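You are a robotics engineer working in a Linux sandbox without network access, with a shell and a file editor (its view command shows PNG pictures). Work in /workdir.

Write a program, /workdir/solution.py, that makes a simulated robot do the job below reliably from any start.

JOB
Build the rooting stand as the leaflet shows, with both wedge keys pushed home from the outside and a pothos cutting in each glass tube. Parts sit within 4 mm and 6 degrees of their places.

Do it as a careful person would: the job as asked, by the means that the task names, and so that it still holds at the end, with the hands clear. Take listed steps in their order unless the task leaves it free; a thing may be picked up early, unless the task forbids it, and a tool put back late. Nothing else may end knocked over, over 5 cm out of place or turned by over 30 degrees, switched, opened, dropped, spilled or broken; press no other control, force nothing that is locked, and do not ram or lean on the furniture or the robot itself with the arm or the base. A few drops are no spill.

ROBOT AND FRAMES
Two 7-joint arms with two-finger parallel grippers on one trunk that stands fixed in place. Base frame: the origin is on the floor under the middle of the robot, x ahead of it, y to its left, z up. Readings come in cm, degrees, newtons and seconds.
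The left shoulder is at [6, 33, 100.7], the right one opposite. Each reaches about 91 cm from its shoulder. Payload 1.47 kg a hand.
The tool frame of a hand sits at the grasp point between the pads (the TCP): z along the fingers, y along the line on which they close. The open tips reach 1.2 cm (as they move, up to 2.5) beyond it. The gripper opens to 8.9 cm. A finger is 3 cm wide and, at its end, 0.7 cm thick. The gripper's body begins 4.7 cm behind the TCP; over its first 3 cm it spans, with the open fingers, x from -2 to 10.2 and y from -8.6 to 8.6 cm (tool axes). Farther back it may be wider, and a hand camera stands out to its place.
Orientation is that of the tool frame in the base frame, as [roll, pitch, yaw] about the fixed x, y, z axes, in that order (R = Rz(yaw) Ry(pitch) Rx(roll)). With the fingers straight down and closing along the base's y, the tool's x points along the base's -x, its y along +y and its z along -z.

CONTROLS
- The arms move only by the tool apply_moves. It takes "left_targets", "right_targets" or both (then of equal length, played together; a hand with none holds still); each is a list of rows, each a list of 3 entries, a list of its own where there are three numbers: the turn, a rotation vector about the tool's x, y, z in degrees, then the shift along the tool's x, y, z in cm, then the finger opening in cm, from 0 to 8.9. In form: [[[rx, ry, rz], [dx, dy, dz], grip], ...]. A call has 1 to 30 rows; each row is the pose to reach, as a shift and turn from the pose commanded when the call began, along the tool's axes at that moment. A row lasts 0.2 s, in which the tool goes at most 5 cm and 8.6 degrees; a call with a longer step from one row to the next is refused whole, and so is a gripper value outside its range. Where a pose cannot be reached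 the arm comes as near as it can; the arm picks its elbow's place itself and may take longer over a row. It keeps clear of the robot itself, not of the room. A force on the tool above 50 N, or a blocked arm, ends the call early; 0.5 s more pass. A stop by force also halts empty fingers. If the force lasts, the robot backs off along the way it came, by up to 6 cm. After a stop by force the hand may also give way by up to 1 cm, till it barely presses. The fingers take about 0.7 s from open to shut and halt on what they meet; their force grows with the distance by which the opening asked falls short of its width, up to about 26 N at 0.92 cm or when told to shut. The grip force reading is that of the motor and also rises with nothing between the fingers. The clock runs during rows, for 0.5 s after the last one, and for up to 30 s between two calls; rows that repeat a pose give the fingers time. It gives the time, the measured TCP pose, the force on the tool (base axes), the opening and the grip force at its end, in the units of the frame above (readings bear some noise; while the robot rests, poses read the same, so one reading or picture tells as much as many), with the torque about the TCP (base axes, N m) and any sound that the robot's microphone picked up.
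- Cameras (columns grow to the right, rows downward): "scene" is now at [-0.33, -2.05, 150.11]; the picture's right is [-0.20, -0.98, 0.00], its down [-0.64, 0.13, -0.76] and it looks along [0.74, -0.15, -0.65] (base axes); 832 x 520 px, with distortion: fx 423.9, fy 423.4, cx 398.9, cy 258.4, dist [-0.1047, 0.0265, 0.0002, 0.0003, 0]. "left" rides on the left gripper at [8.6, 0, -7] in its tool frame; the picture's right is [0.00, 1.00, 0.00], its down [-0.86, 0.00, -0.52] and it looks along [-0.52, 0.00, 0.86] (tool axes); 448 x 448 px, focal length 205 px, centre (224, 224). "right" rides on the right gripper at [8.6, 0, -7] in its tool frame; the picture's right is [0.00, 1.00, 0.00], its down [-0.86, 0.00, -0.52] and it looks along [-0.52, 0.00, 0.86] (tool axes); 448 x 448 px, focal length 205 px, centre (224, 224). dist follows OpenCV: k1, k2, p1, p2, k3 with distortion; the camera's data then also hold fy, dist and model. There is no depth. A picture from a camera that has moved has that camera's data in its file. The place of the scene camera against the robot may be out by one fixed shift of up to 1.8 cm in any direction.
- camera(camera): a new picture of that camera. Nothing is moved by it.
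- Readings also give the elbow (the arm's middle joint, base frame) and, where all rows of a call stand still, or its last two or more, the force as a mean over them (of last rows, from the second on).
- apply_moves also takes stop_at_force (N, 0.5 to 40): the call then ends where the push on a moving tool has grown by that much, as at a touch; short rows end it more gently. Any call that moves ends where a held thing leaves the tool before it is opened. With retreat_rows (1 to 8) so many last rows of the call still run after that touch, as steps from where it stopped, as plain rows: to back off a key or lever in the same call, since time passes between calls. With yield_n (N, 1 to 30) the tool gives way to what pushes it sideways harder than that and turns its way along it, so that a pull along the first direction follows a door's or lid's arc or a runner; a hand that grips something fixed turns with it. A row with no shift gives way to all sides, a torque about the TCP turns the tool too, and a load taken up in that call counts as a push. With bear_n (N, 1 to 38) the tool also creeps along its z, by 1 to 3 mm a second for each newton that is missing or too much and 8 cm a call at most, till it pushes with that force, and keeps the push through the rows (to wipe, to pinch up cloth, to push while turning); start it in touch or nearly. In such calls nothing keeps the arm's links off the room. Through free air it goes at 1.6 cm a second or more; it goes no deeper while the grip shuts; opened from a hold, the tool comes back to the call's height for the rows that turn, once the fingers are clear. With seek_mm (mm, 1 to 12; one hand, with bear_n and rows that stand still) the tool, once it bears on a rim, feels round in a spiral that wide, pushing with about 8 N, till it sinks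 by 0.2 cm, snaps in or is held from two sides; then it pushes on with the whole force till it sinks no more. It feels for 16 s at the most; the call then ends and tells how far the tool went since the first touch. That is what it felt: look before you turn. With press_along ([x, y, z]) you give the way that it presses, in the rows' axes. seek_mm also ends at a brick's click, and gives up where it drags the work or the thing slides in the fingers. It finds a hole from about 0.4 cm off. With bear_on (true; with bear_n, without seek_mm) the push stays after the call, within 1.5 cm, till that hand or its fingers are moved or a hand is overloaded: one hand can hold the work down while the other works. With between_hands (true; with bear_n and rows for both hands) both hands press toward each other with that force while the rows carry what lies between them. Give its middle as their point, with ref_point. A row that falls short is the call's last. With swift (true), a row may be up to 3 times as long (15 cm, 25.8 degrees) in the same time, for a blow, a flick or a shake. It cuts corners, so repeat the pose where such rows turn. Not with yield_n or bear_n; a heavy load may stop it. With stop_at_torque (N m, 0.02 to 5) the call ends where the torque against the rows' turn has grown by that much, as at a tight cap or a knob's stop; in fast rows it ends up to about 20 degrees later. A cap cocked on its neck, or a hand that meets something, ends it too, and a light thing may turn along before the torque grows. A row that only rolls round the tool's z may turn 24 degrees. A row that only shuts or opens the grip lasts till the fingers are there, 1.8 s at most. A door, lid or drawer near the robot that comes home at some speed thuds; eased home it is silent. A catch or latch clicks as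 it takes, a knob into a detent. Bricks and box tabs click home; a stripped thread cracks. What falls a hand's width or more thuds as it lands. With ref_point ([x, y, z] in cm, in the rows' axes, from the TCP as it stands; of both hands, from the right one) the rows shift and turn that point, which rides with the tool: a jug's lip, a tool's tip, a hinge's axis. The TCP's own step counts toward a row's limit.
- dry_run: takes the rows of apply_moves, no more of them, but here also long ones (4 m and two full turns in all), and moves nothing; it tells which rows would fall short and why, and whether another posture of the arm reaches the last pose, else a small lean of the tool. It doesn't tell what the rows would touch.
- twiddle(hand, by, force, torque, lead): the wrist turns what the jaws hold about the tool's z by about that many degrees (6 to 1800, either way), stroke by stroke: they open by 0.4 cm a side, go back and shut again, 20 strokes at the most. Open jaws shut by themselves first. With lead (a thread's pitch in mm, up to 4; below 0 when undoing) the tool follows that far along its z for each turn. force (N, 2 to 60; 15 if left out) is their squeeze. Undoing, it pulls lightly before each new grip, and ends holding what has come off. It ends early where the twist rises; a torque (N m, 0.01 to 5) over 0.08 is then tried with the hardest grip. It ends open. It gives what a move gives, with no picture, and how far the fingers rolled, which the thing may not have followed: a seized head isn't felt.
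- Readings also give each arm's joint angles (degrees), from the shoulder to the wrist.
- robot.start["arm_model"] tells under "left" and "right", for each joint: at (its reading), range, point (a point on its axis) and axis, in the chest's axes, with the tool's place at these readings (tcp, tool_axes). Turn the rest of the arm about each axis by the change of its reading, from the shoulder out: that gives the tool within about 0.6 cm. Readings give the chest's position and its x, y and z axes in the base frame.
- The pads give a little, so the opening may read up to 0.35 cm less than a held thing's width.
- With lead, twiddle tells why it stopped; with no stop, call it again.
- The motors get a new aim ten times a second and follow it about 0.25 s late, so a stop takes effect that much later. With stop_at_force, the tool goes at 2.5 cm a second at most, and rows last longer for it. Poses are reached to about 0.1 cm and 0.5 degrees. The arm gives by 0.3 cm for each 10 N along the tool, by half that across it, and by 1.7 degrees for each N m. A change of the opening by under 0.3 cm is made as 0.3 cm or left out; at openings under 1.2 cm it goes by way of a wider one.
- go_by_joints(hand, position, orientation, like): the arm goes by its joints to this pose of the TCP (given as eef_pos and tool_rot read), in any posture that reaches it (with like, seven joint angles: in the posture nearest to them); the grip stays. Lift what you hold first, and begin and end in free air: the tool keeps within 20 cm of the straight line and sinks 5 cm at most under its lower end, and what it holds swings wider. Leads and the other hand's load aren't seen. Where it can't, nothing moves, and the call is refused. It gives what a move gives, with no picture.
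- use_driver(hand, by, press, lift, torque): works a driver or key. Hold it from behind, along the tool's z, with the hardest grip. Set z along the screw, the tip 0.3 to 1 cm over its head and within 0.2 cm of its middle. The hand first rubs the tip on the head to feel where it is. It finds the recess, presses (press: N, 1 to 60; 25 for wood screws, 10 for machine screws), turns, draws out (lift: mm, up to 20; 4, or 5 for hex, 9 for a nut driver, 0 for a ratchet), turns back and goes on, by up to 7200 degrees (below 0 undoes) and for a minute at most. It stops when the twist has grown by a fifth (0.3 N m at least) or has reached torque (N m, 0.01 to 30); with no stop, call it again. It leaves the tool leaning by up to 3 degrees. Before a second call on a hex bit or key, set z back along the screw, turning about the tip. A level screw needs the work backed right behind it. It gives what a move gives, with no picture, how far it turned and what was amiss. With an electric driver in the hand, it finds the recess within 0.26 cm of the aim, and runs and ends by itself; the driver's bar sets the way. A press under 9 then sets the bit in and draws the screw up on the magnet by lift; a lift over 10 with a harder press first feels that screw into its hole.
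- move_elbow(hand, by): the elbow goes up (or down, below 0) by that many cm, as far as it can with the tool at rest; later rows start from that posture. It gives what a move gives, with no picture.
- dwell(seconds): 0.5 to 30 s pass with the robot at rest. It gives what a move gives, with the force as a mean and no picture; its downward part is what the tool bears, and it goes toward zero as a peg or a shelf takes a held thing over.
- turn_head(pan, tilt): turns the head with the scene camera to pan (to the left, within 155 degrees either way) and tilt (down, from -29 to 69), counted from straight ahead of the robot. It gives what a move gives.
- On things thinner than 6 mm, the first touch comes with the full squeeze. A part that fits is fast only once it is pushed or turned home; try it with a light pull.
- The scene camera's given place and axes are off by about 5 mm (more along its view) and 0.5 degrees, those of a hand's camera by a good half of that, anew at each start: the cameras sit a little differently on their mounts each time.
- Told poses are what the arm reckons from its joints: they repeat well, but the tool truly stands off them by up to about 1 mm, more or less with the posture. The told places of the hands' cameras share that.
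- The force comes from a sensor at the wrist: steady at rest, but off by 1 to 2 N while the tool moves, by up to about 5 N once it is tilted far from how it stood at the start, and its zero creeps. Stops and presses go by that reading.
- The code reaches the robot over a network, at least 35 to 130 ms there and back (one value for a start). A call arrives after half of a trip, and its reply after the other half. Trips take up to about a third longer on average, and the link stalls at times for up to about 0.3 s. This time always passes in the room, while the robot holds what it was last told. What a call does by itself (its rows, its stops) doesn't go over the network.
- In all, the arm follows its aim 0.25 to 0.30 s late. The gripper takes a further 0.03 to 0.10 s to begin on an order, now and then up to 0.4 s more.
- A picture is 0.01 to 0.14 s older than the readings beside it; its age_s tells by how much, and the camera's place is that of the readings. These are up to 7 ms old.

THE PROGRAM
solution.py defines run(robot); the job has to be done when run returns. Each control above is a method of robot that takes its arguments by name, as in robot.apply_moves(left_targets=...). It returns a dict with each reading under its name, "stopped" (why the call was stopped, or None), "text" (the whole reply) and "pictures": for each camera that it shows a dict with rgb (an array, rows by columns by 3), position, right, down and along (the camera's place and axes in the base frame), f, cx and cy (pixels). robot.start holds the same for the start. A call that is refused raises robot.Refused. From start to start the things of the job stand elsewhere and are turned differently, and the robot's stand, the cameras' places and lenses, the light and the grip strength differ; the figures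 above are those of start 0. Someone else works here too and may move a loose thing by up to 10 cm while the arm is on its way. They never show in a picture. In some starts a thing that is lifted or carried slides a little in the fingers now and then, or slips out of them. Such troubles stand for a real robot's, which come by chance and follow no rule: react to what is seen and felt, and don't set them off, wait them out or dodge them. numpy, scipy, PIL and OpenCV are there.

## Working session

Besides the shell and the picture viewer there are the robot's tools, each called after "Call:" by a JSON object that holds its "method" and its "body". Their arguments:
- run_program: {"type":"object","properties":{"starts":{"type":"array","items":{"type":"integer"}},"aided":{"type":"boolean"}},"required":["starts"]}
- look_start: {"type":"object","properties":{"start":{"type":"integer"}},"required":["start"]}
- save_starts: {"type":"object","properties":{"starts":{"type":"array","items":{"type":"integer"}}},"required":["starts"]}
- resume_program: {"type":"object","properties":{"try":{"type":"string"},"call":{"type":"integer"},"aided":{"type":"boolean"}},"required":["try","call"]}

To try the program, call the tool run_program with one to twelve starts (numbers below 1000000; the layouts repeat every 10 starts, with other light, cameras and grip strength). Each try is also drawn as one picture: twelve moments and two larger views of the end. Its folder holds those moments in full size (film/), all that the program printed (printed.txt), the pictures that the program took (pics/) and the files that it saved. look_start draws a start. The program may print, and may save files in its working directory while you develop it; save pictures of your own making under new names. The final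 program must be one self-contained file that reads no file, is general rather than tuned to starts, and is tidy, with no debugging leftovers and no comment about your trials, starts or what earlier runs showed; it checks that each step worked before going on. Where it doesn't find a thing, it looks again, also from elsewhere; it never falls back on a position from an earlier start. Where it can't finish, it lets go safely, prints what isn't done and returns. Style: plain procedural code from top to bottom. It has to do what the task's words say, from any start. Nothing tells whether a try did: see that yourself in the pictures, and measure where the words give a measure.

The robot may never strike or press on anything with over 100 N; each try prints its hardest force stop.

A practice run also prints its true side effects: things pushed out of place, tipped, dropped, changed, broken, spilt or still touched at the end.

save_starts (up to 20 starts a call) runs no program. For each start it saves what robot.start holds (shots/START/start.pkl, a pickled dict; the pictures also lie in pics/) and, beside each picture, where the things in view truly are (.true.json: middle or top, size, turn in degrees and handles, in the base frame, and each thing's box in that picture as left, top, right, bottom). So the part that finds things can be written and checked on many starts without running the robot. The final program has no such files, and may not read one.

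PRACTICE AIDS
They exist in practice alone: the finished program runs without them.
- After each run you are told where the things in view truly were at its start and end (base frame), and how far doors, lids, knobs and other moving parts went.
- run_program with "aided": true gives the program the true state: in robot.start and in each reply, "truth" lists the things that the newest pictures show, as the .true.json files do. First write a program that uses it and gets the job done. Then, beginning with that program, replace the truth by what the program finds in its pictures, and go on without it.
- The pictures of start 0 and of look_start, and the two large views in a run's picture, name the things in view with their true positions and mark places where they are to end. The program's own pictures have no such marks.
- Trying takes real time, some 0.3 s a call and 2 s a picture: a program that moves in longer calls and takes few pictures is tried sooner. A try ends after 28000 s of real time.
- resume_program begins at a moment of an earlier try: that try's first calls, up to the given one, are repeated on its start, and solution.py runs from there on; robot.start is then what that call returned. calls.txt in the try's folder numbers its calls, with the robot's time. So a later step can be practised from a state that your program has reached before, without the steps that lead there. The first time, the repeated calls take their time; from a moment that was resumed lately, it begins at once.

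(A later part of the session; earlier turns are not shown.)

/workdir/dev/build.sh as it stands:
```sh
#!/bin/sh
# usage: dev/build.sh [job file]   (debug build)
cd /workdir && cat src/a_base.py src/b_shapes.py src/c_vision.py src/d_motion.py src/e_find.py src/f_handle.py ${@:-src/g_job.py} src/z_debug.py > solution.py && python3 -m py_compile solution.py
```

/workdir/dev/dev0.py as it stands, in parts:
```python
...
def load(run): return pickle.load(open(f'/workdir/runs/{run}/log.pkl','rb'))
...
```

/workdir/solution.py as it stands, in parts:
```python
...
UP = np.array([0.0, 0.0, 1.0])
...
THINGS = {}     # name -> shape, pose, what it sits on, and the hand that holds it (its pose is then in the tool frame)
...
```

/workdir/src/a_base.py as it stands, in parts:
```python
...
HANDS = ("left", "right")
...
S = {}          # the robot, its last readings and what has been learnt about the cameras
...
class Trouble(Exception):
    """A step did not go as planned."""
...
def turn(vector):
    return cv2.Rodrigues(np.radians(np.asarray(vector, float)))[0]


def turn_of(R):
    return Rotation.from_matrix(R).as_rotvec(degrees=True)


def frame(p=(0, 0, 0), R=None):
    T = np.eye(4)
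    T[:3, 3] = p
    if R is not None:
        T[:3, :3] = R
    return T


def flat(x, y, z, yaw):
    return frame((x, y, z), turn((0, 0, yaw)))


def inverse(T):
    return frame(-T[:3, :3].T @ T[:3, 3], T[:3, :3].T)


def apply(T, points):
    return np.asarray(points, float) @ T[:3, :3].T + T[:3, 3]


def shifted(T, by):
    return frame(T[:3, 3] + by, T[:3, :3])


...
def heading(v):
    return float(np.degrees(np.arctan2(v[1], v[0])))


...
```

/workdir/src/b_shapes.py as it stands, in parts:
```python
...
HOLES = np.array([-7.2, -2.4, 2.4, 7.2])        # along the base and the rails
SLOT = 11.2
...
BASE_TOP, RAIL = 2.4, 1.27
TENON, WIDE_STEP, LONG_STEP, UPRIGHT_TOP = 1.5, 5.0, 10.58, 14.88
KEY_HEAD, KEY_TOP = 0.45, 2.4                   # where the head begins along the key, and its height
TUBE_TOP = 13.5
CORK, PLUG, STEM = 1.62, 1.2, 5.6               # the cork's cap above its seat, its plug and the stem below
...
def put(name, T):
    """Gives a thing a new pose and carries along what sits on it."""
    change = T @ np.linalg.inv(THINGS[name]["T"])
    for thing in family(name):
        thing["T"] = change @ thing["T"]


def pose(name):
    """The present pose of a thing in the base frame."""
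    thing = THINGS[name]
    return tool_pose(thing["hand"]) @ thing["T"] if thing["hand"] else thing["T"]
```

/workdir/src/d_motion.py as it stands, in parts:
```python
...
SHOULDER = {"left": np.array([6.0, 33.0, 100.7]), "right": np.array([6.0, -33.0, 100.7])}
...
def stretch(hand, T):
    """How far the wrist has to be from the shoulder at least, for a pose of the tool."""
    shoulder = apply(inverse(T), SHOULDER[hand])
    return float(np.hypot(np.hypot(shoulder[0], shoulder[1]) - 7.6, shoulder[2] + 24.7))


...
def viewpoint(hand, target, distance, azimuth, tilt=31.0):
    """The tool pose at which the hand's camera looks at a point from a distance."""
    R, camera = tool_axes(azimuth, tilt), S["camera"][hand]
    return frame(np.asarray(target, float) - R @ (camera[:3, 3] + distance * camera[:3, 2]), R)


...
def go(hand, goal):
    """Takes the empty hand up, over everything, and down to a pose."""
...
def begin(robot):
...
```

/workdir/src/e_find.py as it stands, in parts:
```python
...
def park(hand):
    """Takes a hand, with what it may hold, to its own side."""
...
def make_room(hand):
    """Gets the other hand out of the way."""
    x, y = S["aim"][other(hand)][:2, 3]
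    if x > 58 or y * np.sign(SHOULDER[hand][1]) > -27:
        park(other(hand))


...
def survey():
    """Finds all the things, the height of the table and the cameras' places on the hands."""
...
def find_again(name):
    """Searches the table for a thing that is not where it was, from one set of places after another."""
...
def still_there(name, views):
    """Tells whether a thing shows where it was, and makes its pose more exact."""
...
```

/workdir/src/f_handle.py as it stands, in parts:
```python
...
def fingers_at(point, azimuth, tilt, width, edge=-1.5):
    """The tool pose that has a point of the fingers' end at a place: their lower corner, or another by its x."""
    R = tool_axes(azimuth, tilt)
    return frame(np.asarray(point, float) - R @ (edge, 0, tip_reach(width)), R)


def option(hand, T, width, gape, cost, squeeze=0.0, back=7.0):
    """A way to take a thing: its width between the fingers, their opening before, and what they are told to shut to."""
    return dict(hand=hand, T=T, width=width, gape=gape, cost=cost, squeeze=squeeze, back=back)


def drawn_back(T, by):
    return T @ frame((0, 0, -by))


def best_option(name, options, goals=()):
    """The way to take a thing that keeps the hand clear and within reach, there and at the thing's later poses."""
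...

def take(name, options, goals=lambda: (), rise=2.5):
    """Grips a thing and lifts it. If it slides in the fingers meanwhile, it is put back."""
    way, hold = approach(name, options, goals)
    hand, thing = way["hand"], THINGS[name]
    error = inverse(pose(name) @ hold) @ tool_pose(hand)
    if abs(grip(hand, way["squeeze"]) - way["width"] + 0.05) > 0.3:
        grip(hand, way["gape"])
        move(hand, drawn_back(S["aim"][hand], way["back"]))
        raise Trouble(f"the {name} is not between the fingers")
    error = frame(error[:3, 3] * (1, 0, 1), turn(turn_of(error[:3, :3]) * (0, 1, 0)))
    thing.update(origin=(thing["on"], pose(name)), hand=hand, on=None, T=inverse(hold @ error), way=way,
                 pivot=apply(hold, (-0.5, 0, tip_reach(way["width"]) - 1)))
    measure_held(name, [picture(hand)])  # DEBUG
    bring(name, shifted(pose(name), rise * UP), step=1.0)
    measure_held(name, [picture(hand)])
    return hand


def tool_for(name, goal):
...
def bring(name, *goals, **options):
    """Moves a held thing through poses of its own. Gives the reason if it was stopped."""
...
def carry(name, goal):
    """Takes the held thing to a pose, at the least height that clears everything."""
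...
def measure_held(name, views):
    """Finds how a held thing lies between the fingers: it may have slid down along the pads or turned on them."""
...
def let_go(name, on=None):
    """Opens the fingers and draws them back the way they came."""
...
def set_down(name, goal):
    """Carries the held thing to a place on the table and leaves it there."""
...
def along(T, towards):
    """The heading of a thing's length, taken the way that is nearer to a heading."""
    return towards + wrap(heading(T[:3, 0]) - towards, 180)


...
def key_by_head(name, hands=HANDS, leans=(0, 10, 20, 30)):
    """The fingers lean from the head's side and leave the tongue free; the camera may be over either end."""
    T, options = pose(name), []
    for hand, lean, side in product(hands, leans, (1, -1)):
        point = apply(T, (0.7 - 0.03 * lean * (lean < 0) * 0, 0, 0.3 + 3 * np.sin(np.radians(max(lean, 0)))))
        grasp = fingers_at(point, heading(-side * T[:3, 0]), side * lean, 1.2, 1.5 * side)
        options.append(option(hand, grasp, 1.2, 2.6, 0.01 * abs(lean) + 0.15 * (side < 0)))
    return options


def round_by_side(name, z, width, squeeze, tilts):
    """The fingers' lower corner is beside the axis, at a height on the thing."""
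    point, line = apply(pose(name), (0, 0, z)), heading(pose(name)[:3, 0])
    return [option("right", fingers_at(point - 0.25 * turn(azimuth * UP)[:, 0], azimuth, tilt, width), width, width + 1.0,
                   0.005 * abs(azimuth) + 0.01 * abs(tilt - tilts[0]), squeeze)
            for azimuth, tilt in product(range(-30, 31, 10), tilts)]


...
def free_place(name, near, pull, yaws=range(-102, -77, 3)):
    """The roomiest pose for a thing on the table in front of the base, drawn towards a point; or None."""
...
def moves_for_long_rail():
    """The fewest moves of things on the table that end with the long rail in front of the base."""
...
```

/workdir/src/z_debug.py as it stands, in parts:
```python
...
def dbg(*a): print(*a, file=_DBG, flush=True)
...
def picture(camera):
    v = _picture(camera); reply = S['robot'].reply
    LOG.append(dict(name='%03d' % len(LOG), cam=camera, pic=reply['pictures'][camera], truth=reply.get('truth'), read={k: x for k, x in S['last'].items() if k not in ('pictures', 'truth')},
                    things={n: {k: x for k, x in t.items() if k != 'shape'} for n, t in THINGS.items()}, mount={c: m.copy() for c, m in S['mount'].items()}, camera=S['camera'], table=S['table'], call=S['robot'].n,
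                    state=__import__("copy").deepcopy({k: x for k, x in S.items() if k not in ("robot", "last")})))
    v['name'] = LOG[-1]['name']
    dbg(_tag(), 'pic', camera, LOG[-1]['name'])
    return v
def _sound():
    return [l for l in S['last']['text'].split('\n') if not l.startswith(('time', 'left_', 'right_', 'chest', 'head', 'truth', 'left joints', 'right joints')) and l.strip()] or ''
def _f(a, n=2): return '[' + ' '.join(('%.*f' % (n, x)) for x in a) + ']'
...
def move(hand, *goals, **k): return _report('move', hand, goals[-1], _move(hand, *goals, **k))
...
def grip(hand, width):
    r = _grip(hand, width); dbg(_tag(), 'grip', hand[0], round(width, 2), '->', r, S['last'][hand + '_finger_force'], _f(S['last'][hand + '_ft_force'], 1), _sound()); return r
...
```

```bash
cd /workdir && ls start0/pics view shots/0 shots/0/pics; cat runs/007_start31/dbg.txt | cut -c1-170 | head -120
```

```text
shots/0:
pics
start.pkl

shots/0/pics:
000_left.json
000_left.png
000_left.true.json
000_right.json
000_right.png
000_right.true.json
000_scene.json
000_scene.png
000_scene.true.json

start0/pics:
000_left.json
000_left.png
000_right.json
000_right.png
000_scene.json
000_scene.png

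view:
a.png
b.png
g0.png
g1.png
g2.png
layouts.txt
m.png
#1    1.0 move l [44.19 67.73 103.00] e [-0.02 -0.02 -0.04] [0.0 0.0 0.0] F [0.2 0.0 -0.5] [-0.01 0.03 0.00] w 8.87  elb 129  ["left joints allow a turn about the tool's 
#2    1.8 move r [46.48 -26.03 103.00] e [-0.02 -0.02 0.00] [-0.1 0.0 0.0] F [-0.2 -0.2 -0.1] [0.03 -0.03 0.00] w 8.87  elb 125  ["right joints allow a turn about the too
#3    5.5 travel l [46.00 37.00 103.00] e [0.00 -0.04 0.04] [-0.2 -0.0 -0.0] F [0.1 0.0 -0.2] [-0.03 0.01 -0.06] w 8.87 [-4 -37 -3 151 3 35 -9] elb 127  
#4    6.3 grip r 8.9 -> 8.87 0.1 [-0.3 -0.2 0.0] ["right joints allow a turn about the tool's z of: [340.0, -60.0]"]
#5   10.2 travel r [53.32 -29.94 98.54] e [-0.03 0.02 -0.02] [-0.2 0.2 -0.2] F [0.0 0.0 0.1] [0.00 0.01 0.00] w 8.87 [6 -17 -2 144 -8 22 10] elb 130  
#6   10.2 pic right 000
#7   11.7 travel r [62.43 -20.89 98.54] e [-0.02 0.06 0.02] [-0.0 0.0 0.1] F [-0.2 -0.2 0.3] [0.02 -0.01 0.02] w 8.87 [14 2 -2 124 4 23 -7] elb 129  
#8   11.7 pic right 001
#9   13.8 travel r [60.39 -5.31 97.54] e [0.05 0.02 0.02] [0.0 0.0 0.3] F [-0.1 -0.2 -0.2] [0.05 -0.03 0.00] w 8.87 [17 13 5 109 32 40 -65] elb 128  
#10   13.8 pic right 002
#11   16.0 travel r [46.00 -37.00 103.00] e [-0.03 -0.05 -0.03] [-0.2 -0.1 0.3] F [0.1 -0.4 -0.1] [0.05 -0.01 0.03] w 8.87 [-5 -37 -2 151 4 35 -10] elb 127  
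#12   16.9 grip l 8.9 -> 8.87 0.1 [0.1 -0.1 -0.4] ["left joints allow a turn about the tool's z of: [210.0, -230.0]"]
#13   18.2 travel l [54.33 28.10 96.59] e [-0.02 -0.00 0.01] [-0.0 -0.0 -0.0] F [0.4 -0.1 -0.6] [-0.02 0.01 -0.05] w 8.87 [4 -13 2 144 -8 19 13] elb 130  
#14   18.2 pic left 003
#15   19.6 travel l [59.48 7.05 97.59] e [-0.06 -0.13 0.05] [-0.1 0.1 0.0] F [0.2 -0.4 -0.1] [0.02 0.01 -0.05] w 8.87 [27 6 0 120 -15 24 24] elb 129  
#16   19.6 pic left 004
#17   21.6 travel l [64.93 23.98 95.59] e [0.03 0.03 -0.01] [-0.1 0.0 0.2] F [0.0 -0.3 -0.3] [0.03 0.00 -0.03] w 8.87 [21 13 -7 111 -34 41 73] elb 128  
#18   21.6 pic left 005
#19   29.3 travel l [65.63 6.03 96.00] e [-0.02 0.04 0.03] [-0.1 -0.2 0.0] F [0.1 -0.2 -0.4] [0.01 -0.01 -0.04] w 8.87 [12 23 7 96 31 45 -71] elb 125  
#20   30.8 move l [65.63 6.03 88.47] e [-0.01 0.03 -0.05] [-0.2 -0.1 0.1] F [0.0 0.0 0.1] [0.01 -0.02 -0.03] w 8.87  elb 123  ["left joints allow a turn about the tool's 
#21   30.8 pic left 006
#22   32.2 move l [65.63 6.03 96.00] e [-0.03 0.05 -0.03] [-0.1 -0.1 0.1] F [-0.2 -0.1 -0.4] [-0.01 -0.04 -0.02] w 8.87  elb 125  ["left joints allow a turn about the too
#23   36.7 travel l [58.02 1.08 96.00] e [-0.02 0.04 -0.03] [0.2 0.1 0.2] F [0.6 -0.2 -1.1] [0.00 -0.03 -0.07] w 8.87 [47 13 -6 116 -78 39 111] elb 128  
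#24   38.3 move l [58.02 1.08 85.80] e [0.04 -0.02 0.06] [0.2 0.0 0.2] F [0.3 -0.1 -0.7] [-0.03 -0.02 -0.10] w 8.87  elb 125  ["left joints allow a turn about the tool's 
#25   38.3 pic left 007
{'left': array([ 0.09857345, -0.02291325, -0.18816   , -0.12505901,  0.07759308, -0.18164172]), 'right': array([-0.04629903, -0.13782427, -0.23094276, -0.27968051,  0.160
   options wide rail [ 0.32  0.16  0.01  0.27  0.11 -0.04  0.22  0.06 -0.09  0.17  0.01 -0.14  0.12 -0.04 -0.19  0.13 -0.02 -0.16  0.07 -0.07 -0.21  0.03 -0.12 -0.26 -0.0
#26   42.4 move l [58.02 1.08 95.89] e [-0.02 0.00 -0.02] [0.2 0.1 0.1] F [-0.1 0.2 -0.8] [-0.05 -0.07 -0.15] w 8.87  elb 128  ["left joints allow a turn about the tool's
#27   46.8 travel l [54.98 10.34 95.89] e [0.01 -0.01 0.01] [-0.1 -0.2 -0.1] F [0.4 -0.1 -0.9] [-0.01 0.05 -0.01] w 8.87 [19 10 2 107 10 58 -70] elb 128  
#28   48.6 move l [54.98 10.34 83.34] e [0.00 -0.03 -0.02] [-0.1 -0.2 -0.0] F [0.0 -0.2 -0.7] [-0.01 -0.02 0.00] w 8.87  elb 126  ["left joints allow a turn about the too
#29   48.6 pic left 008
   there? wide rail 0.89 0.89 280 [ 0.03 -0.01  0.04] 0.02
#30   49.7 grip l 6.3 -> 6.27 0.1 [0.4 -0.4 -0.7] ["left joints allow a turn about the tool's z of: [150.0, -280.0]"]
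#31   50.8 move l [55.06 9.64 79.45] e [-0.00 -0.01 0.02] [0.0 0.0 -0.1] F [0.4 -0.6 -0.1] [0.08 0.05 -0.01] w 6.27  elb 125  ["left joints allow a turn about the tool's 
#32   52.6 move l [55.10 9.12 76.49] e [-0.02 -0.01 -0.03] [0.0 0.0 -0.1] F [0.3 -0.2 -0.5] [0.01 0.03 -0.01] w 6.27  elb 123  ["left joints allow a turn about the tool's
#33   52.6 pic left 009
   there? wide rail 0.90 0.90 241 [-0.02  0.03  0.04] -0.03
#34   54.2 grip l 0.0 -> 5.59 27.6 [0.3 -0.5 -0.4] ["left joints allow a turn about the tool's z of: [150.0, -280.0]"]
#35   55.2 move l [55.10 9.12 78.49] e [-0.07 0.01 -0.01] [0.0 0.0 -0.1] F [0.2 -0.2 -1.6] [0.02 0.02 -0.01] w 5.59  elb 124  ["left joints allow a turn about the tool's 
#36   57.3 move l [60.51 2.66 78.36] e [0.04 0.02 0.00] [-0.2 -0.1 0.0] F [0.6 0.1 -2.0] [-0.02 0.07 -0.01] w 5.59  elb 119  ["left joints allow a turn about the tool's z
#37   57.3 pic left 010
   held wide rail 0.94 227 [-0.02 -0.03 -0.04] [-0.01  0.04  0.02]
#38   58.2 move l [60.48 2.68 77.20] e [-0.01 -0.05 -0.00] [-0.2 -0.1 0.1] F [0.0 -0.3 -1.6] [0.02 -0.02 0.00] w 5.59  elb 119  ["left joints allow a turn about the tool'
#39   60.1 move l [60.48 2.68 76.30] e [0.05 -0.02 0.18] [-0.2 -0.1 0.1] F [-0.8 -0.2 1.7] [0.40 0.05 0.09] w 5.59 [23 42 4 94 10 41 -74] elb 119 stopped in row 5 (left h
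#40   61.1 grip l 6.3 -> 6.32 0.1 [0.2 -0.3 0.0] ["left joints allow a turn about the tool's z of: [130.0, -270.0]"]
#41   62.7 move l [60.58 3.89 83.37] e [-0.06 0.05 0.04] [0.0 0.0 0.0] F [0.2 -0.3 -0.9] [0.03 0.02 -0.01] w 6.32  elb 122  ["left joints allow a turn about the tool's z 
#42   62.7 pic left 011
   there? wide rail 0.90 0.90 280 [-0.04 -0.02  0.06] -0.03
   options long rail [1.2  1.1  1.05 0.9  1.   0.9  0.85 0.7 ]
#43   64.8 move l [60.58 3.89 95.89] e [-0.04 -0.06 0.05] [0.0 0.0 -0.1] F [0.0 -0.2 -0.2] [0.02 0.01 0.00] w 6.32  elb 124  ["left joints allow a turn about the tool's z
#44   68.0 travel l [73.45 20.05 95.89] e [-0.00 -0.02 -0.01] [0.2 -0.1 -0.1] F [0.3 0.0 -0.9] [-0.03 -0.04 -0.10] w 6.32 [22 22 -14 109 -32 6 42] elb 125  
#45   69.8 move l [73.45 20.05 81.80] e [0.09 0.01 0.11] [0.2 -0.1 -0.1] F [0.7 -0.6 -0.5] [0.01 0.02 -0.04] w 6.32  elb 119  ["left joints allow a turn about the tool's 
#46   69.8 pic left 012
   there? long rail 0.91 0.91 200 [-0.03  0.03  0.02] 0.03
#47   70.9 grip l 4.35 -> 4.32 0.0 [0.2 -0.4 -0.9] ["left joints allow a turn about the tool's z of: [340.0, -240.0]"]
#48   71.9 move l [76.24 20.10 78.99] e [-0.01 0.01 -0.01] [0.2 -0.1 -0.1] F [0.3 -0.2 -0.4] [-0.01 0.01 -0.07] w 4.32  elb 116  ["left joints allow a turn about the tool
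#49   73.7 move l [78.36 20.12 76.87] e [-0.02 0.01 0.04] [0.2 -0.1 -0.1] F [0.5 -0.7 -0.9] [0.04 -0.01 -0.02] w 4.32  elb 113  ["left joints allow a turn about the tool'
#50   73.7 pic left 013
   there? long rail 0.93 0.93 115 [-0.01  0.01  0.02] -0.04
#51   75.4 grip l 0.0 -> 3.76 27.4 [0.2 -0.6 -0.7] ["left joints allow a turn about the tool's z of: [270.0, -230.0]"]
#52   76.4 move l [78.36 20.12 78.87] e [-0.10 -0.03 -0.04] [0.2 0.0 -0.1] F [-0.3 -0.4 -2.1] [0.13 -0.13 -0.05] w 3.76  elb 115  ["left joints allow a turn about the too
#53   80.3 move l [51.33 25.98 78.85] e [-0.02 0.04 -0.03] [0.1 0.1 -0.0] F [0.0 0.0 -2.0] [0.08 -0.07 -0.11] w 3.76  elb 121  ["left joints allow a turn about the tool's
#54   80.3 pic left 014
   held long rail 0.94 97 [ 0.02 -0.05 -0.01] [0.31 0.2  0.01]
#55   81.3 move l [51.27 25.96 77.65] e [-0.00 0.05 -0.01] [-0.1 -0.1 -0.0] F [0.1 -0.2 -1.6] [0.12 -0.03 -0.07] w 3.76  elb 120  ["left joints allow a turn about the too
#56   83.2 move l [51.27 25.96 76.75] e [-0.00 0.03 0.20] [-0.1 -0.1 -0.0] F [-0.2 -1.0 -0.2] [0.18 0.00 -0.01] w 3.76 [64 44 -53 156 -14 -50 46] elb 119 stopped in row 5
#57   84.2 grip l 4.35 -> 4.35 0.0 [0.2 -0.6 -0.5] ["left joints allow a turn about the tool's z of: [300.0, -270.0]"]
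#58   85.8 move l [46.28 25.99 81.86] e [0.01 -0.03 0.02] [0.0 0.0 -0.1] F [0.2 0.0 -1.1] [-0.03 -0.08 -0.09] w 4.35  elb 125  ["left joints allow a turn about the tool's
#59   85.8 pic left 015
   there? long rail 0.96 0.96 206 [ 0.01 -0.01  0.06] 0.01
   options upright 1 [-inf 0.69 0.96 0.91 0.87 0.84 0.8  0.75 0.7  0.65]
#60   87.7 move l [46.28 25.99 95.89] e [0.01 -0.04 -0.05] [0.0 0.1 -0.1] F [0.2 -0.1 -0.8] [-0.03 -0.05 -0.09] w 4.35  elb 128  ["left joints allow a turn about the tool
#61   92.0 travel l [69.71 30.12 95.89] e [0.01 -0.06 -0.03] [0.2 0.1 0.1] F [0.2 -0.4 -0.6] [0.04 0.00 -0.02] w 4.35 [4 19 -0 100 -4 41 11] elb 126  
#62   92.9 move l [69.71 30.12 94.74] e [-0.03 -0.03 -0.03] [0.2 0.1 0.1] F [0.0 -0.2 -1.1] [0.02 -0.04 -0.03] w 4.35  elb 126  ["left joints allow a turn about the tool'
#63   92.9 pic left 016
   there? upright 1 0.82 0.80 54 [ 0.   -0.04  0.01] -0.10
#64   94.1 grip l 3.0 -> 2.96 0.1 [0.1 -0.1 -1.1] ["left joints allow a turn about the tool's z of: [210.0, -200.0]"]
#65   95.2 move l [71.07 30.19 90.99] e [0.05 0.05 0.01] [0.2 0.1 0.2] F [0.6 0.0 -0.3] [-0.02 0.08 -0.04] w 2.96  elb 125  ["left joints allow a turn about the tool's z 
#66   97.0 move l [72.09 30.27 88.17] e [0.04 0.06 0.04] [0.2 0.1 0.2] F [0.4 -0.5 -0.1] [0.04 0.03 -0.01] w 2.96  elb 123  ["left joints allow a turn about the tool's z 
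#67   97.0 pic left 017
   there? upright 1 0.78 0.72 55 [-0.03  0.05  0.07] -0.18
#68   98.6 grip l 0.0 -> 1.21 28.0 [0.2 -0.2 -0.3] ["left joints allow a turn about the tool's z of: [210.0, -200.0]"]
#69   99.8 move l [72.09 30.27 90.67] e [0.02 0.02 0.04] [0.2 0.1 0.2] F [0.1 -0.4 -1.0] [0.04 0.00 -0.02] w 1.21  elb 124  ["left joints allow a turn about the tool's z 
#70  104.8 move l [68.19 -8.70 91.58] e [0.01 -0.03 -0.01] [0.0 -0.2 -0.1] F [0.1 -0.4 -1.0] [0.03 0.00 -0.03] w 1.21  elb 115  ["left joints allow a turn about the tool'
#71  104.8 pic left 018
   there? base 0.95 0.95 221 [-0.    0.05 -0.01] 0.10
   held upright 1 0.59 54 [ 0.   -0.04  0.07] [-0.13 -0.01  0.01]
#72  105.7 move l [68.17 -8.66 90.90] e [-0.03 0.04 0.07] [0.0 -0.4 -0.2] F [0.0 -0.2 -0.8] [0.00 -0.02 -0.03] w 1.21  elb 116  ["left joints allow a turn about the tool'
      at 2.20 [0.05 0.04 0.08] [0.03 -0.35 -0.19]
#73  106.9 move l [68.17 -8.66 90.45] e [-0.04 0.04 -0.05] [0.0 -0.4 -0.2] F [0.1 -0.4 -1.0] [0.03 -0.01 -0.03] w 1.21  elb 115  ["left joints allow a turn about the tool
      at 1.75 [0.04 0.04 -0.04] [0.03 -0.35 -0.19]
#74  107.7 move l [68.21 -8.69 90.91] e [-0.04 -0.01 -0.04] [0.1 -0.0 -0.0] F [0.0 -0.1 -1.6] [0.01 -0.04 -0.03] w 1.21  elb 115  ["left joints allow a turn about the too
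      at 2.20 [-0.06 -0.03 -0.03] [0.05 0.25 0.11]
#75  109.1 move l [68.21 -8.69 90.46] e [-0.03 -0.03 -0.05] [0.1 -0.1 0.2] F [0.1 -0.1 -1.1] [0.00 -0.01 -0.03] w 1.21  elb 115  ["left joints allow a turn about the tool
      at 1.75 [-0.03 -0.04 -0.04] [0.05 0.15 0.31]
#76  110.0 move l [68.20 -8.64 90.90] e [0.01 0.04 -0.02] [0.1 0.1 -0.1] F [0.2 -0.2 -1.5] [0.02 -0.02 -0.03] w 1.21  elb 115  ["left joints allow a turn about the tool's
      at 2.20 [-0.02 0.07 -0.02] [0.05 0.25 -0.19]
#77  111.2 move l [68.20 -8.64 90.45] e [0.01 -0.05 -0.04] [0.1 0.1 -0.1] F [0.0 0.0 -0.8] [-0.02 -0.01 -0.04] w 1.21  elb 115  ["left joints allow a turn about the tool'
      at 1.75 [-0.02 -0.02 -0.04] [0.05 0.25 -0.19]
#78  113.2 move l [68.17 -8.61 89.80] e [0.02 0.00 0.05] [0.1 0.2 -0.2] F [0.3 -0.4 -1.0] [0.03 0.02 -0.03] w 1.21  elb 115  ["left joints allow a turn about the tool's z
      at 1.10 [-0.02 0.06 0.05] [0.05 0.15 -0.19]
#79  113.2 pic left 019
#80  114.5 move l [68.17 -8.61 89.00] e [0.01 -0.01 -0.01] [0.2 0.3 -0.2] F [0.3 -0.3 -0.9] [0.01 0.03 -0.02] w 1.21  elb 115  ["left joints allow a turn about the tool's
      at 0.30 [-0.05 0.07 -0.01] [0.15 0.24 -0.15]
#81  116.7 move l [68.17 -8.61 88.30] e [0.02 -0.04 0.46] [0.2 0.1 -0.2] F [-1.1 0.4 4.3] [0.14 0.05 0.01] w 1.21  elb 115  ["left joints allow a turn about the tool's z 
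      at -0.40 [0.01 0.04 0.46] [0.14 0.04 -0.15]
#82  118.1 grip l 3.0 -> 2.96 0.0 [0.2 -0.2 -0.7] ["left joints allow a turn about the tool's z of: [230.0, -150.0]"]
#83  119.7 move l [65.83 -8.56 95.35] e [-0.07 0.07 -0.50] [0.0 0.0 0.0] F [0.3 -0.3 -0.9] [0.03 0.01 -0.02] w 2.96  elb 118  ["left joints allow a turn about the tool's 
#84  119.7 pic left 020
   there? upright 1 0.92 0.76 54 [-0.02  0.01  0.01] -0.03
   options upright 2 [1.1  1.05 1.   0.95 0.9  0.85 0.8  0.75 0.7  0.65]
#85  120.7 move l [65.76 -8.49 95.89] e [0.02 0.03 0.07] [-0.1 0.0 -0.0] F [0.0 -0.4 -1.0] [0.03 -0.04 -0.02] w 2.96  elb 119  ["left joints allow a turn about the tool's
#86  122.3 travel l [70.83 35.85 95.31] e [-0.07 0.08 -0.03] [-0.1 -0.0 0.0] F [0.0 0.0 -0.7] [0.00 -0.02 -0.02] w 2.96 [-2 28 -1 84 0 58 2] elb 124  
#87  122.3 pic left 021
   there? upright 2 0.86 0.73 50 [ 0.01  0.07 -0.1 ] 0.00
#88  123.2 grip l 3.0 -> 2.96 0.0 [0.5 -0.5 -0.3] ["left joints allow a turn about the tool's z of: [190.0, -190.0]"]
#89  124.2 move l [71.54 35.97 91.28] e [-0.01 -0.00 0.05] [-0.0 -0.0 0.1] F [0.3 -0.3 0.0] [0.04 0.03 -0.02] w 2.96  elb 122  ["left joints allow a turn about the tool's
#90  126.0 move l [72.06 36.01 88.32] e [-0.02 0.02 -0.00] [-0.0 -0.0 0.1] F [0.5 -0.4 -0.1] [0.04 0.07 0.00] w 2.96  elb 121  ["left joints allow a turn about the tool's
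#91  126.0 pic left 022
   there? upright 2 0.69 0.74 75 [-0.17 -0.14 -0.03] -0.63
```

View /workdir/start0/pics/000_scene.png

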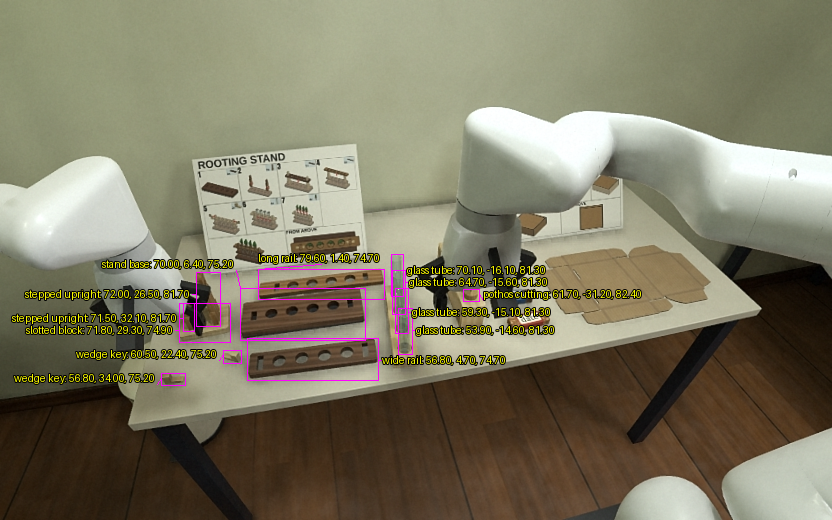

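```bash
cd /workdir && head -c 3500 view/layouts.txt; echo; sed -n 120,200p runs/007_start31/dbg.txt | cut -c1-150 | grep -v "^#.*pic" | head -5
```

```text
start 0 [47.5, 24.46, 99.7] [40.72, -21.97, 103.56] [-11.7, 40.8] [-0.01, 0.02, 100.69]
    glass tube [53.9, -14.6, 81.3] [2.7, 2.7, 13.5] -95.0 [74.6, 88.1]
    glass tube [59.3, -15.1, 81.3] [2.7, 2.7, 13.5] -95.0 [74.6, 88.1]
    glass tube [64.7, -15.6, 81.3] [2.7, 2.7, 13.5] -95.0 [74.6, 88.1]
    glass tube [70.1, -16.1, 81.3] [2.7, 2.7, 13.5] -95.0 [74.6, 88.1]
    long rail [79.6, 1.4, 74.7] [31.2, 4.6, 1.3] -92.0 [74.0, 75.3]
    pothos cutting [61.7, -31.2, 82.4] [3.7, 3.2, 13.2] -22.0 [75.8, 89.0]
    pothos cutting [67.1, -31.3, 82.4] [3.7, 3.2, 13.2] 18.0 [75.8, 89.0]
    pothos cutting [72.5, -31.5, 82.4] [3.7, 3.2, 13.2] -7.0 [75.8, 89.0]
    pothos cutting [77.9, -31.7, 82.4] [3.7, 3.2, 13.2] 8.0 [75.8, 89.0]
    slotted block [71.8, 29.3, 74.9] [11.0, 8.0, 1.8] -85.0 [74.0, 75.8]
    stand base [70.0, 6.4, 75.2] [28.0, 9.2, 2.4] -91.0 [74.0, 76.4]
    stepped upright [71.5, 32.1, 81.7] [1.2, 5.2, 14.9] -85.0 [74.3, 89.2]
    stepped upright [72.0, 26.5, 81.7] [1.2, 5.2, 14.9] -85.0 [74.3, 89.2]
    wedge key [56.8, 34.0, 75.2] [4.0, 1.2, 2.4] 88.0 [74.0, 76.4]
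    wedge key [60.5, 22.4, 75.2] [4.0, 1.2, 2.4] -118.0 [74.0, 76.4]
    wide rail [56.8, 4.7, 74.7] [27.0, 5.6, 1.3] -92.0 [74.0, 75.3]
start 1 [44.18, 13.77, 100.2] [35.03, -60.63, 109.07] [0.1, 46.7] [0.01, 0.01, 100.7]

   there? upright 2 0.69 0.74 75 [-0.17 -0.14 -0.03] -0.63
#92  127.1 grip l 0.0 -> 1.21 27.0 [0.2 -0.8 -0.3] ["left joints allow a turn about the tool's z of: [200.0, -190.0]"]
#93  128.3 move l [72.06 36.01 90.82] e [-0.01 0.04 -0.01] [-0.0 0.1 0.1] F [0.1 -0.4 -0.9] [0.04 0.00 -0.02] w 1.21  elb 122  ["left joints allow a t
#94  131.8 move l [69.60 13.72 91.80] e [-0.01 0.04 0.11] [0.1 -0.2 -0.1] F [0.4 0.8 1.5] [0.20 0.03 -0.02] w 1.33  elb 122  ["left joints allow a tur
   there? base 0.70 0.70 202 [-0.11 -0.12 -0.04] 0.38
```

```bash
cd /workdir && cat > dev/lay.py <<'E'
import json,glob
for s in range(10):
    T={}
    for f in glob.glob(f'/workdir/shots/{s}/pics/*.true.json')+glob.glob(f'/workdir/shots/{s+10}/pics/*.true.json'):
        d=json.load(open(f)); d=d if isinstance(d,list) else d.get('things',d)
        for t in d: T[(t['name'],round(t['centre'][0]),round(t['centre'][1]))]=t
    o=[]
    for k,t in sorted(T.items()):
        if k[0] in('wedge key','stand base','cutting holder','tube holder','slotted block'): o.append('%s(%d,%d,%d)'%(k[0].split()[0][:4],k[1],k[2],t['yaw']))
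    c=[k for k in T if k[0]=='pothos cutting']; u=[k for k in T if k[0]=='glass tube']
    print(s,' '.join(o),'cut',min(c)[1:] if c else'',max(c)[1:] if c else'','tub',min(u)[1:],max(u)[1:])
E
python3 dev/lay.py
```

```text
0 slot(72,29,-85) stan(70,6,-91) wedg(57,34,88) wedg(60,22,-118) cut (62, -31) (78, -32) tub (54, -15) (70, -16)
1 slot(73,33,-86) stan(70,2,-93) wedg(63,29,106) wedg(66,21,-114) cut (59, -27) (76, -28) tub (62, -19) (78, -18)
2 stan(70,5,-99) tube(64,-17,-77) wedg(57,27,-78) wedg(65,36,91) cut (59, -26) (75, -28) tub (56, -18) (72, -15)
3 stan(70,4,-93) tube(61,-17,-89) wedg(59,24,-83) wedg(62,36,118) cut (60, -30) (76, -31) tub (53, -17) (69, -16)
4 cutt(62,-29,-89) stan(70,4,-99) wedg(53,26,95) wedg(57,28,-118) cut (53, -30) (70, -29) tub (57, -19) (73, -18)
5 stan(70,6,-89) tube(64,-16,-104) wedg(56,27,-108) wedg(60,24,87) cut (64, -29) (80, -33) tub (56, -14) (72, -18)
6 stan(71,7,-87) wedg(54,25,-95) wedg(63,36,55) cut (61, -31) (76, -25) tub (57, -16) (73, -17)
7 stan(71,8,-92) wedg(59,32,68) wedg(62,21,-92) cut (59, -29) (75, -29) tub (59, -18) (75, -18)
8 stan(69,2,-88) wedg(61,20,87) wedg(68,22,-73) cut (65, -28) (81, -29) tub (56, -19) (72, -19)
9 cutt(66,-27,-81) stan(72,8,-89) wedg(52,19,78) wedg(56,26,-123) cut (58, -29) (74, -26) tub (57, -14) (74, -14)
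```

```bash
cd /workdir && python3 - <<'E'
import re
p='src/f_handle.py'; s=open(p).read()
s=s.replace("""    measure_held(name, [picture(hand)])  # DEBUG
    bring(name, shifted(pose(name), rise * UP), step=1.0)
    measure_held(name, [picture(hand)])
    return hand
""","""    bring(name, shifted(pose(name), rise * UP), step=1.0)
    measure_held(name, [picture(hand)])
    if pose(name)[2, 3] < thing["origin"][1][2, 3] + rise - 0.4:
        raise Trouble(f"the {name} slid in the fingers")
""")
s=s.replace("""def take(name, options, goals=lambda: (), rise=2.5):
    \"\"\"Grips a thing and lifts it. If it slides in the fingers meanwhile, it is put back.\"\"\"
""","""def take(name, options, goals=lambda: (), rise=2.5):
    \"\"\"Grips a thing, lifts it and sees that it has come along.\"\"\"
    if THINGS[name]["hand"]:
        return
""")
s=s.replace("(0.7 - 0.03 * lean * (lean < 0) * 0, 0, 0.3 + 3 * np.sin(np.radians(max(lean, 0))))","(0.7, 0, 0.3)")
s=s.replace("""    point, line = apply(pose(name), (0, 0, z)), heading(pose(name)[:3, 0])
    return [option("right", fingers_at(point - 0.25 * turn(azimuth * UP)[:, 0], azimuth, tilt, width), width, width + 1.0,
                   0.005 * abs(azimuth) + 0.01 * abs(tilt - tilts[0]), squeeze)
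            for azimuth, tilt in product(range(-30, 31, 10), tilts)]
""","""    azimuth = along(pose(name), 0)
    point = apply(pose(name), (0, 0, z)) - 0.25 * turn(azimuth * UP)[:, 0]
    return [option("right", fingers_at(point, azimuth, tilt, width), width, width + 0.8, 0.01 * abs(tilt - tilts[0]), squeeze)
            for tilt in tilts]
""")
open(p,'w').write(s)
E
grep -n "def key_by_head" -A 10 src/f_handle.py
```

```text
180:def key_by_head(name, hands=HANDS, leans=(0, 10, 20, 30)):
181-    """The fingers lean from the head's side and leave the tongue free; the camera may be over either end."""
182-    T, options = pose(name), []
183-    for hand, lean, side in product(hands, leans, (1, -1)):
184-        point = apply(T, (0.7, 0, 0.3))
185-        grasp = fingers_at(point, heading(-side * T[:3, 0]), side * lean, 1.2, 1.5 * side)
186-        options.append(option(hand, grasp, 1.2, 2.6, 0.01 * abs(lean) + 0.15 * (side < 0)))
187-    return options
188-
189-
190-def round_by_side(name, z, width, squeeze, tilts):
```

```bash
cd /workdir && python3 - <<'E'
p='src/f_handle.py'; s=open(p).read()
s=s.replace("""def key_by_head(name, hands=HANDS, leans=(0, 10, 20, 30)):""","""def key_by_head(name, hands=HANDS):""")
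s=s.replace("""product(hands, leans, (1, -1)):
        point = apply(T, (0.7, 0, 0.3))""","""product(hands, (0, 7, 14, 21), (1, -1)):
        point = apply(T, (0.7, 0, 0.3 + 3 * np.sin(np.radians(lean))))""")
s=s.replace("0.01 * abs(lean) + 0.15 * (side < 0)","0.01 * lean + 0.15 * (side < 0)")
open(p,'w').write(s)
E
cat > src/g_job.py <<'E'

# ---------------------------------------------------------------- fitting the parts

FOOT = BASE_TOP - TENON     # the height of an upright's foot over the base's
DECK = FOOT + LONG_STEP + RAIL
TUBE_FOOT = 0.6
TAPS = [(0, 0), (0, 1), (0, -1), (1, 0), (-1, 0), (1, 1), (-1, -1), (1, -1), (-1, 1)]


def seat(name, x, z, yaw=0):
    """A part's pose in the stand, turned end for end if that is nearer to how it is now."""
    T = pose("base") @ flat(x, 0, z, yaw)
    return T if T[:3, 0] @ pose(name)[:3, 0] > 0 else T @ flat(0, 0, 0, 180)


def present(name, place):
    """Carries the held part to a place by the stand, and looks at both from there."""
    for _ in range(3):
        carry(name, place())
        views = [picture(THINGS[name]["hand"])]
        if still_there("base", views):
            measure_held(name, views)
            return
        find_again("base")
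    raise Trouble("the stand does not show where it should")


def insert(name, goal, entries, spread=0.08, push=5.0, short=0.0):
    """Lowers the held part into its seat. Where it lands on the rim of an opening, it tries a little to the side."""
    for height in entries:
        for tap in TAPS:
            aside = shifted(goal, spread * np.r_[tap, 0])
            bring(name, shifted(aside, (height + 0.4) * UP), step=0.4, stop_at_force=4)
            bring(name, shifted(aside, (height - 0.55) * UP), step=0.12, stop_at_force=2.5)
            dbg('      tap', name, height, tap, _f(pose(name)[:3, 3] - goal[:3, 3]), _f(turn_of(pose(name)[:3, :3] @ goal[:3, :3].T)))  # DEBUG
            if pose(name)[2, 3] < goal[2, 3] + height - 0.35:
                goal = aside
                break
        else:
            raise Trouble(f"the {name} does not go in")
    bring(name, shifted(goal, (short + 0.3) * UP), step=0.4, stop_at_force=push)
    if not short:
        bring(name, shifted(goal, -0.4 * UP), step=0.1, stop_at_force=push)
    dbg('      end', name, _f(pose(name)[:3, 3] - goal[:3, 3]), _f(turn_of(pose(name)[:3, :3] @ goal[:3, :3].T)))  # DEBUG
    if pose(name)[2, 3] > goal[2, 3] + short + 0.45:
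        raise Trouble(f"the {name} does not go all the way in")


def leave(name, goal, on="base"):
    hand = let_go(name, on)
    put(name, goal)
    views = [picture(hand)]
    still_there(name, views)


def shift_aside(name, place):
    options = {"wide": rail_by_middle, "long": rail_by_end, "key": key_by_head}[name.split()[0]]
    take(name, options, lambda: [place])
    set_down(name, place)


def fit_upright(name, x):
    take(name, upright_by_top, lambda: [seat(name, x, FOOT + h) for h in (0, 3)])
    present(name, lambda: seat(name, x, FOOT + TENON + 1.3))
    insert(name, seat(name, x, FOOT), [TENON])
    leave(name, seat(name, x, FOOT))


def fit_rail(name, step):
    over = FOOT + UPRIGHT_TOP + 1.0
    take(name, rail_by_middle, lambda: [seat(name, 0, z) for z in (FOOT + step, over)])
    present(name, lambda: shifted(seat(name, 0, over), (-5, 0, 0)))
    bring(name, seat(name, 0, over))
    insert(name, seat(name, 0, FOOT + step), [z - step for z in (UPRIGHT_TOP, LONG_STEP) if z > step])
    leave(name, seat(name, 0, FOOT + step))


def key_seat(side, out=0.0, up=0.0):
    return pose("base") @ flat(side * (SLOT + 0.59 - KEY_HEAD + out), 0, DECK + up, 90 - 90 * side)


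def fit_key(name, side):
    hand = HANDS[side < 0]
    options, goals = lambda name: key_by_head(name, [hand]), lambda: [key_seat(side), key_seat(side, 4.5, 1.0)]
    if not THINGS[name]["hand"] and best_option(name, options(name), goals()) is None:
        yaw = heading(key_seat(side)[:3, 0])
        shift_aside(name, free_place(name, pose("base")[:2, 3] - (14, 0), 0.3, [yaw]))
    take(name, options, goals)
    present(name, lambda: key_seat(side, 4.5, 1.0))
    bring(name, key_seat(side, 2.8, 0.2))
    picture(hand)  # DEBUG
    bring(name, key_seat(side, 1.8, 0.2), step=0.15, stop_at_force=2)
    picture(hand)  # DEBUG
    bring(name, key_seat(side, 0.8, 0.15), step=0.15, stop_at_force=2)
    picture(hand)  # DEBUG
    bring(name, key_seat(side, 0.1, 0.05), step=0.1, stop_at_force=2)
    picture(hand)  # DEBUG
    dbg('      end', name, _f(pose(name)[:3, 3] - key_seat(side)[:3, 3]))  # DEBUG
    leave(name, pose(name))


def press_key(name, side):
    hand, home = HANDS[side < 0], 2 - KEY_HEAD + 1.18
    out = abs((inverse(key_seat(side)) @ pose(name))[0, 3])
    pinch = lambda out: fingers_at(apply(key_seat(side), (2 - home / 2 + out / 2, 0, 0.9)) - (0.6, 0, 0), along(pose("base"), -90) + 90, 25, home)
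    go(hand, drawn_back(pinch(out), 6))
    grip(hand, home + out + 1.2)
    still_there("base", [picture(hand)])
    move(hand, pinch(out), stop_at_force=4)
    picture(hand)  # DEBUG
    grip(hand, home + out)
    grip(hand, 0)
    picture(hand)  # DEBUG
    grip(hand, 0)
    grip(hand, home + 1.2)
    move(hand, drawn_back(S["aim"][hand], 6))
    put(name, key_seat(side))
    still_there("base", [picture(hand)])


def fit_tube(name, x):
    options = lambda name: round_by_side(name, TUBE_TOP - 2.0, 2.6, 1.8, (50, 55, 60, 65, 45, 40))
    take(name, options, lambda: [seat(name, x, z, 90) for z in (DECK + 1.5, 2)], rise=3.4)
    present(name, lambda: seat(name, x, DECK + 1.2, 90))
    picture("left")  # DEBUG
    insert(name, seat(name, x, TUBE_FOOT, 90), [z - TUBE_FOOT - 0.7 for z in (DECK, FOOT + WIDE_STEP + RAIL)], short=1.0)
    picture("left"); picture("right")  # DEBUG
    leave(name, seat(name, x, TUBE_FOOT, 90))
    picture("left")  # DEBUG


def fit_cutting(name, x):
    top = TUBE_FOOT + TUBE_TOP
    options = lambda name: round_by_side(name, 0.25, 3.2, 2.5, (55, 60, 65, 50, 45))
    take(name, options, lambda: [seat(name, x, z, 90) for z in (top + STEM + 1.5, top)], rise=STEM + 1)
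    present(name, lambda: seat(name, x, top + STEM + 1.2, 90))
    picture("left")  # DEBUG
    insert(name, seat(name, x, top, 90), [STEM, PLUG], spread=0.15, push=3)
    picture("left"); picture("right")  # DEBUG
    leave(name, seat(name, x, top, 90))


def run(robot):
    begin(robot)
    survey()
    for name, place in moves_for_long_rail():
        shift_aside(name, place)
    for name, x in zip(sorted(("upright 1", "upright 2"), key=lambda name: pose(name)[1, 3]), (-SLOT, SLOT)):
        fit_upright(name, x)
    fit_rail("wide rail", WIDE_STEP)
    fit_rail("long rail", LONG_STEP)
    rest(robot)


def rest(robot):
    for name, side in zip(sorted(("key 1", "key 2"), key=lambda name: pose(name)[1, 0]), (-1, 1)):
        fit_key(name, side)
        press_key(name, side)
    go("left", viewpoint("left", apply(pose("base"), (2, 0, 18)), 30, -90, 85) @ frame((0, 0, -5)))
    S["spare"] = True
    for kind, step in (("tube", fit_tube), ("cutting", fit_cutting)):
        for name, x in zip(sorted((f"{kind} {k}" for k in (1, 2, 3, 4)), key=lambda name: pose(name)[0, 3]), HOLES[::-1]):
            step(name, x)
    park("right")
E
python3 - <<'E'
p='/workdir/src/e_find.py'; s=open(p).read()
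s=s.replace("""    if x > 58 or y * np.sign(SHOULDER[hand][1]) > -27:
""","""    if S.get('spare'): return  # DEBUG
    if x > 58 or y * np.sign(SHOULDER[hand][1]) > -27:
""")
open(p,'w').write(s)
p='/workdir/src/z_debug.py'; s=open(p).read()
s=s.replace("""'truth', 'left joints', 'right joints'))""","""'truth', 'left joints', 'right joints')) and 'joints allow' not in l""")
open(p,'w').write(s)
E
cat > /tmp/t.py <<'E'
exec(open('/workdir/dev/dev0.py').read())
T=viewpoint("left",(70,6,92),30,-90,85)@frame((0,0,-5)); print(T[:3,3],stretch('left',T))
T=viewpoint("left",(70,6,88),27,-70,70); print(T[:3,3],stretch('left',T))
E
python3 /tmp/t.py; dev/build.sh
```

```text
[ 70.    29.   100.88] 60.091981941364665
[65.44 18.53 98.49] 44.896335239411655
```

Call:
{"method": "run_program", "body": {"starts": [32], "aided": true}}

```text
start 32: the program ran to its end; ended at 202 s after 146 calls; force stops 0; side effects: none; picture: runs/009_start32/film.png
truly, at the start (base frame, cm): stand base middle [70.3, 4.9, 75.2], turned -99.0 degrees; stepped upright middle [71.3, 33.9, 81.7], turned -91.0 degrees; wedge key middle [56.8, 27.0, 75.2], turned -78.0 degrees; stepped upright middle [71.2, 28.3, 81.7], turned -91.0 degrees; wedge key middle [64.6, 35.8, 75.2], turned 91.0 degrees; wide rail middle [55.0, 8.4, 74.7], turned -90.0 degrees; long rail middle [81.0, 4.0, 74.7], turned -90.0 degrees; glass tube middle [55.8, -18.5, 81.3], turned -77.0 degrees; pothos cutting middle [58.7, -26.3, 82.4], turned -27.0 degrees; glass tube middle [61.1, -17.3, 81.3], turned -77.0 degrees; pothos cutting middle [64.0, -27.0, 82.4], turned 13.0 degrees; glass tube middle [66.3, -16.0, 81.3], turned -77.0 degrees; pothos cutting middle [69.4, -27.7, 82.4], turned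 -12.0 degrees; glass tube middle [71.6, -14.7, 81.3], turned -77.0 degrees; pothos cutting middle [74.7, -28.4, 82.4], turned 3.0 degrees; brown box right front ear middle [54.9, -61.3, 74.1], turned to -0.0 degrees (shut 90.0, open 0.0)
truly, at the end (base frame, cm): stand base middle [70.3, 4.9, 75.2], turned -99.0 degrees; wedge key middle [56.8, 27.0, 75.2], turned -78.0 degrees; stepped upright middle [68.6, -6.2, 82.3], turned -99.0 degrees; wedge key middle [64.6, 35.8, 75.2], turned 91.0 degrees; wide rail middle [70.4, 4.8, 80.5], turned -99.0 degrees; long rail middle [52.3, 7.0, 74.7], turned -94.0 degrees; glass tube middle [55.8, -18.5, 81.3], turned -77.0 degrees; pothos cutting middle [58.7, -26.3, 82.4], turned -27.0 degrees; glass tube middle [61.1, -17.3, 81.3], turned -77.0 degrees; pothos cutting middle [64.0, -27.0, 82.4], turned 13.0 degrees; glass tube middle [66.3, -16.0, 81.3], turned -77.0 degrees; pothos cutting middle [69.4, -27.7, 82.4], turned -12.0 degrees; glass tube middle [71.6, -14.7, 81.3], turned -77.0 degrees; pothos cutting middle [74.7, -28.4, 82.4], turned 3.0 degrees; tube holder middle [63.7, -16.6, 75.5], turned -77.0 degrees; date bar middle [57.0, -44.5, 74.9], turned -177.0 degrees
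truly, parts that move: brown box right front ear turns from 90 (shut) to 0 (open) degrees: -0 at the start, -0 to -0 on the way, -0 at the end
)
    ~~~~~~~~^^^^^^^^^^^^^^^^^^^^^^^^
  File "solution.py", line 1097, in fit_rail
    present(name, lambda: shifted(seat(name, 0, over), (-5, 0, 0)))
    ~~~~~~~^^^^^^^^^^^^^^^^^^^^^^^^^^^^^^^^^^^^^^^^^^^^^^^^^^^^^^^^
  File "solution.py", line 1044, in present
    carry(name, place())
    ~~~~~^^^^^^^^^^^^^^^
  File "solution.py", line 885, in carry
    if bring(name, a, b, goal, step=2.0):
       ~~~~~^^^^^^^^^^^^^^^^^^^^^^^^^^^^
  File "solution.py", line 872, in bring
    raise Trouble(f"the {name} slipped out of the fingers")
<run_path>.Trouble: the long rail slipped out of the fingers
```

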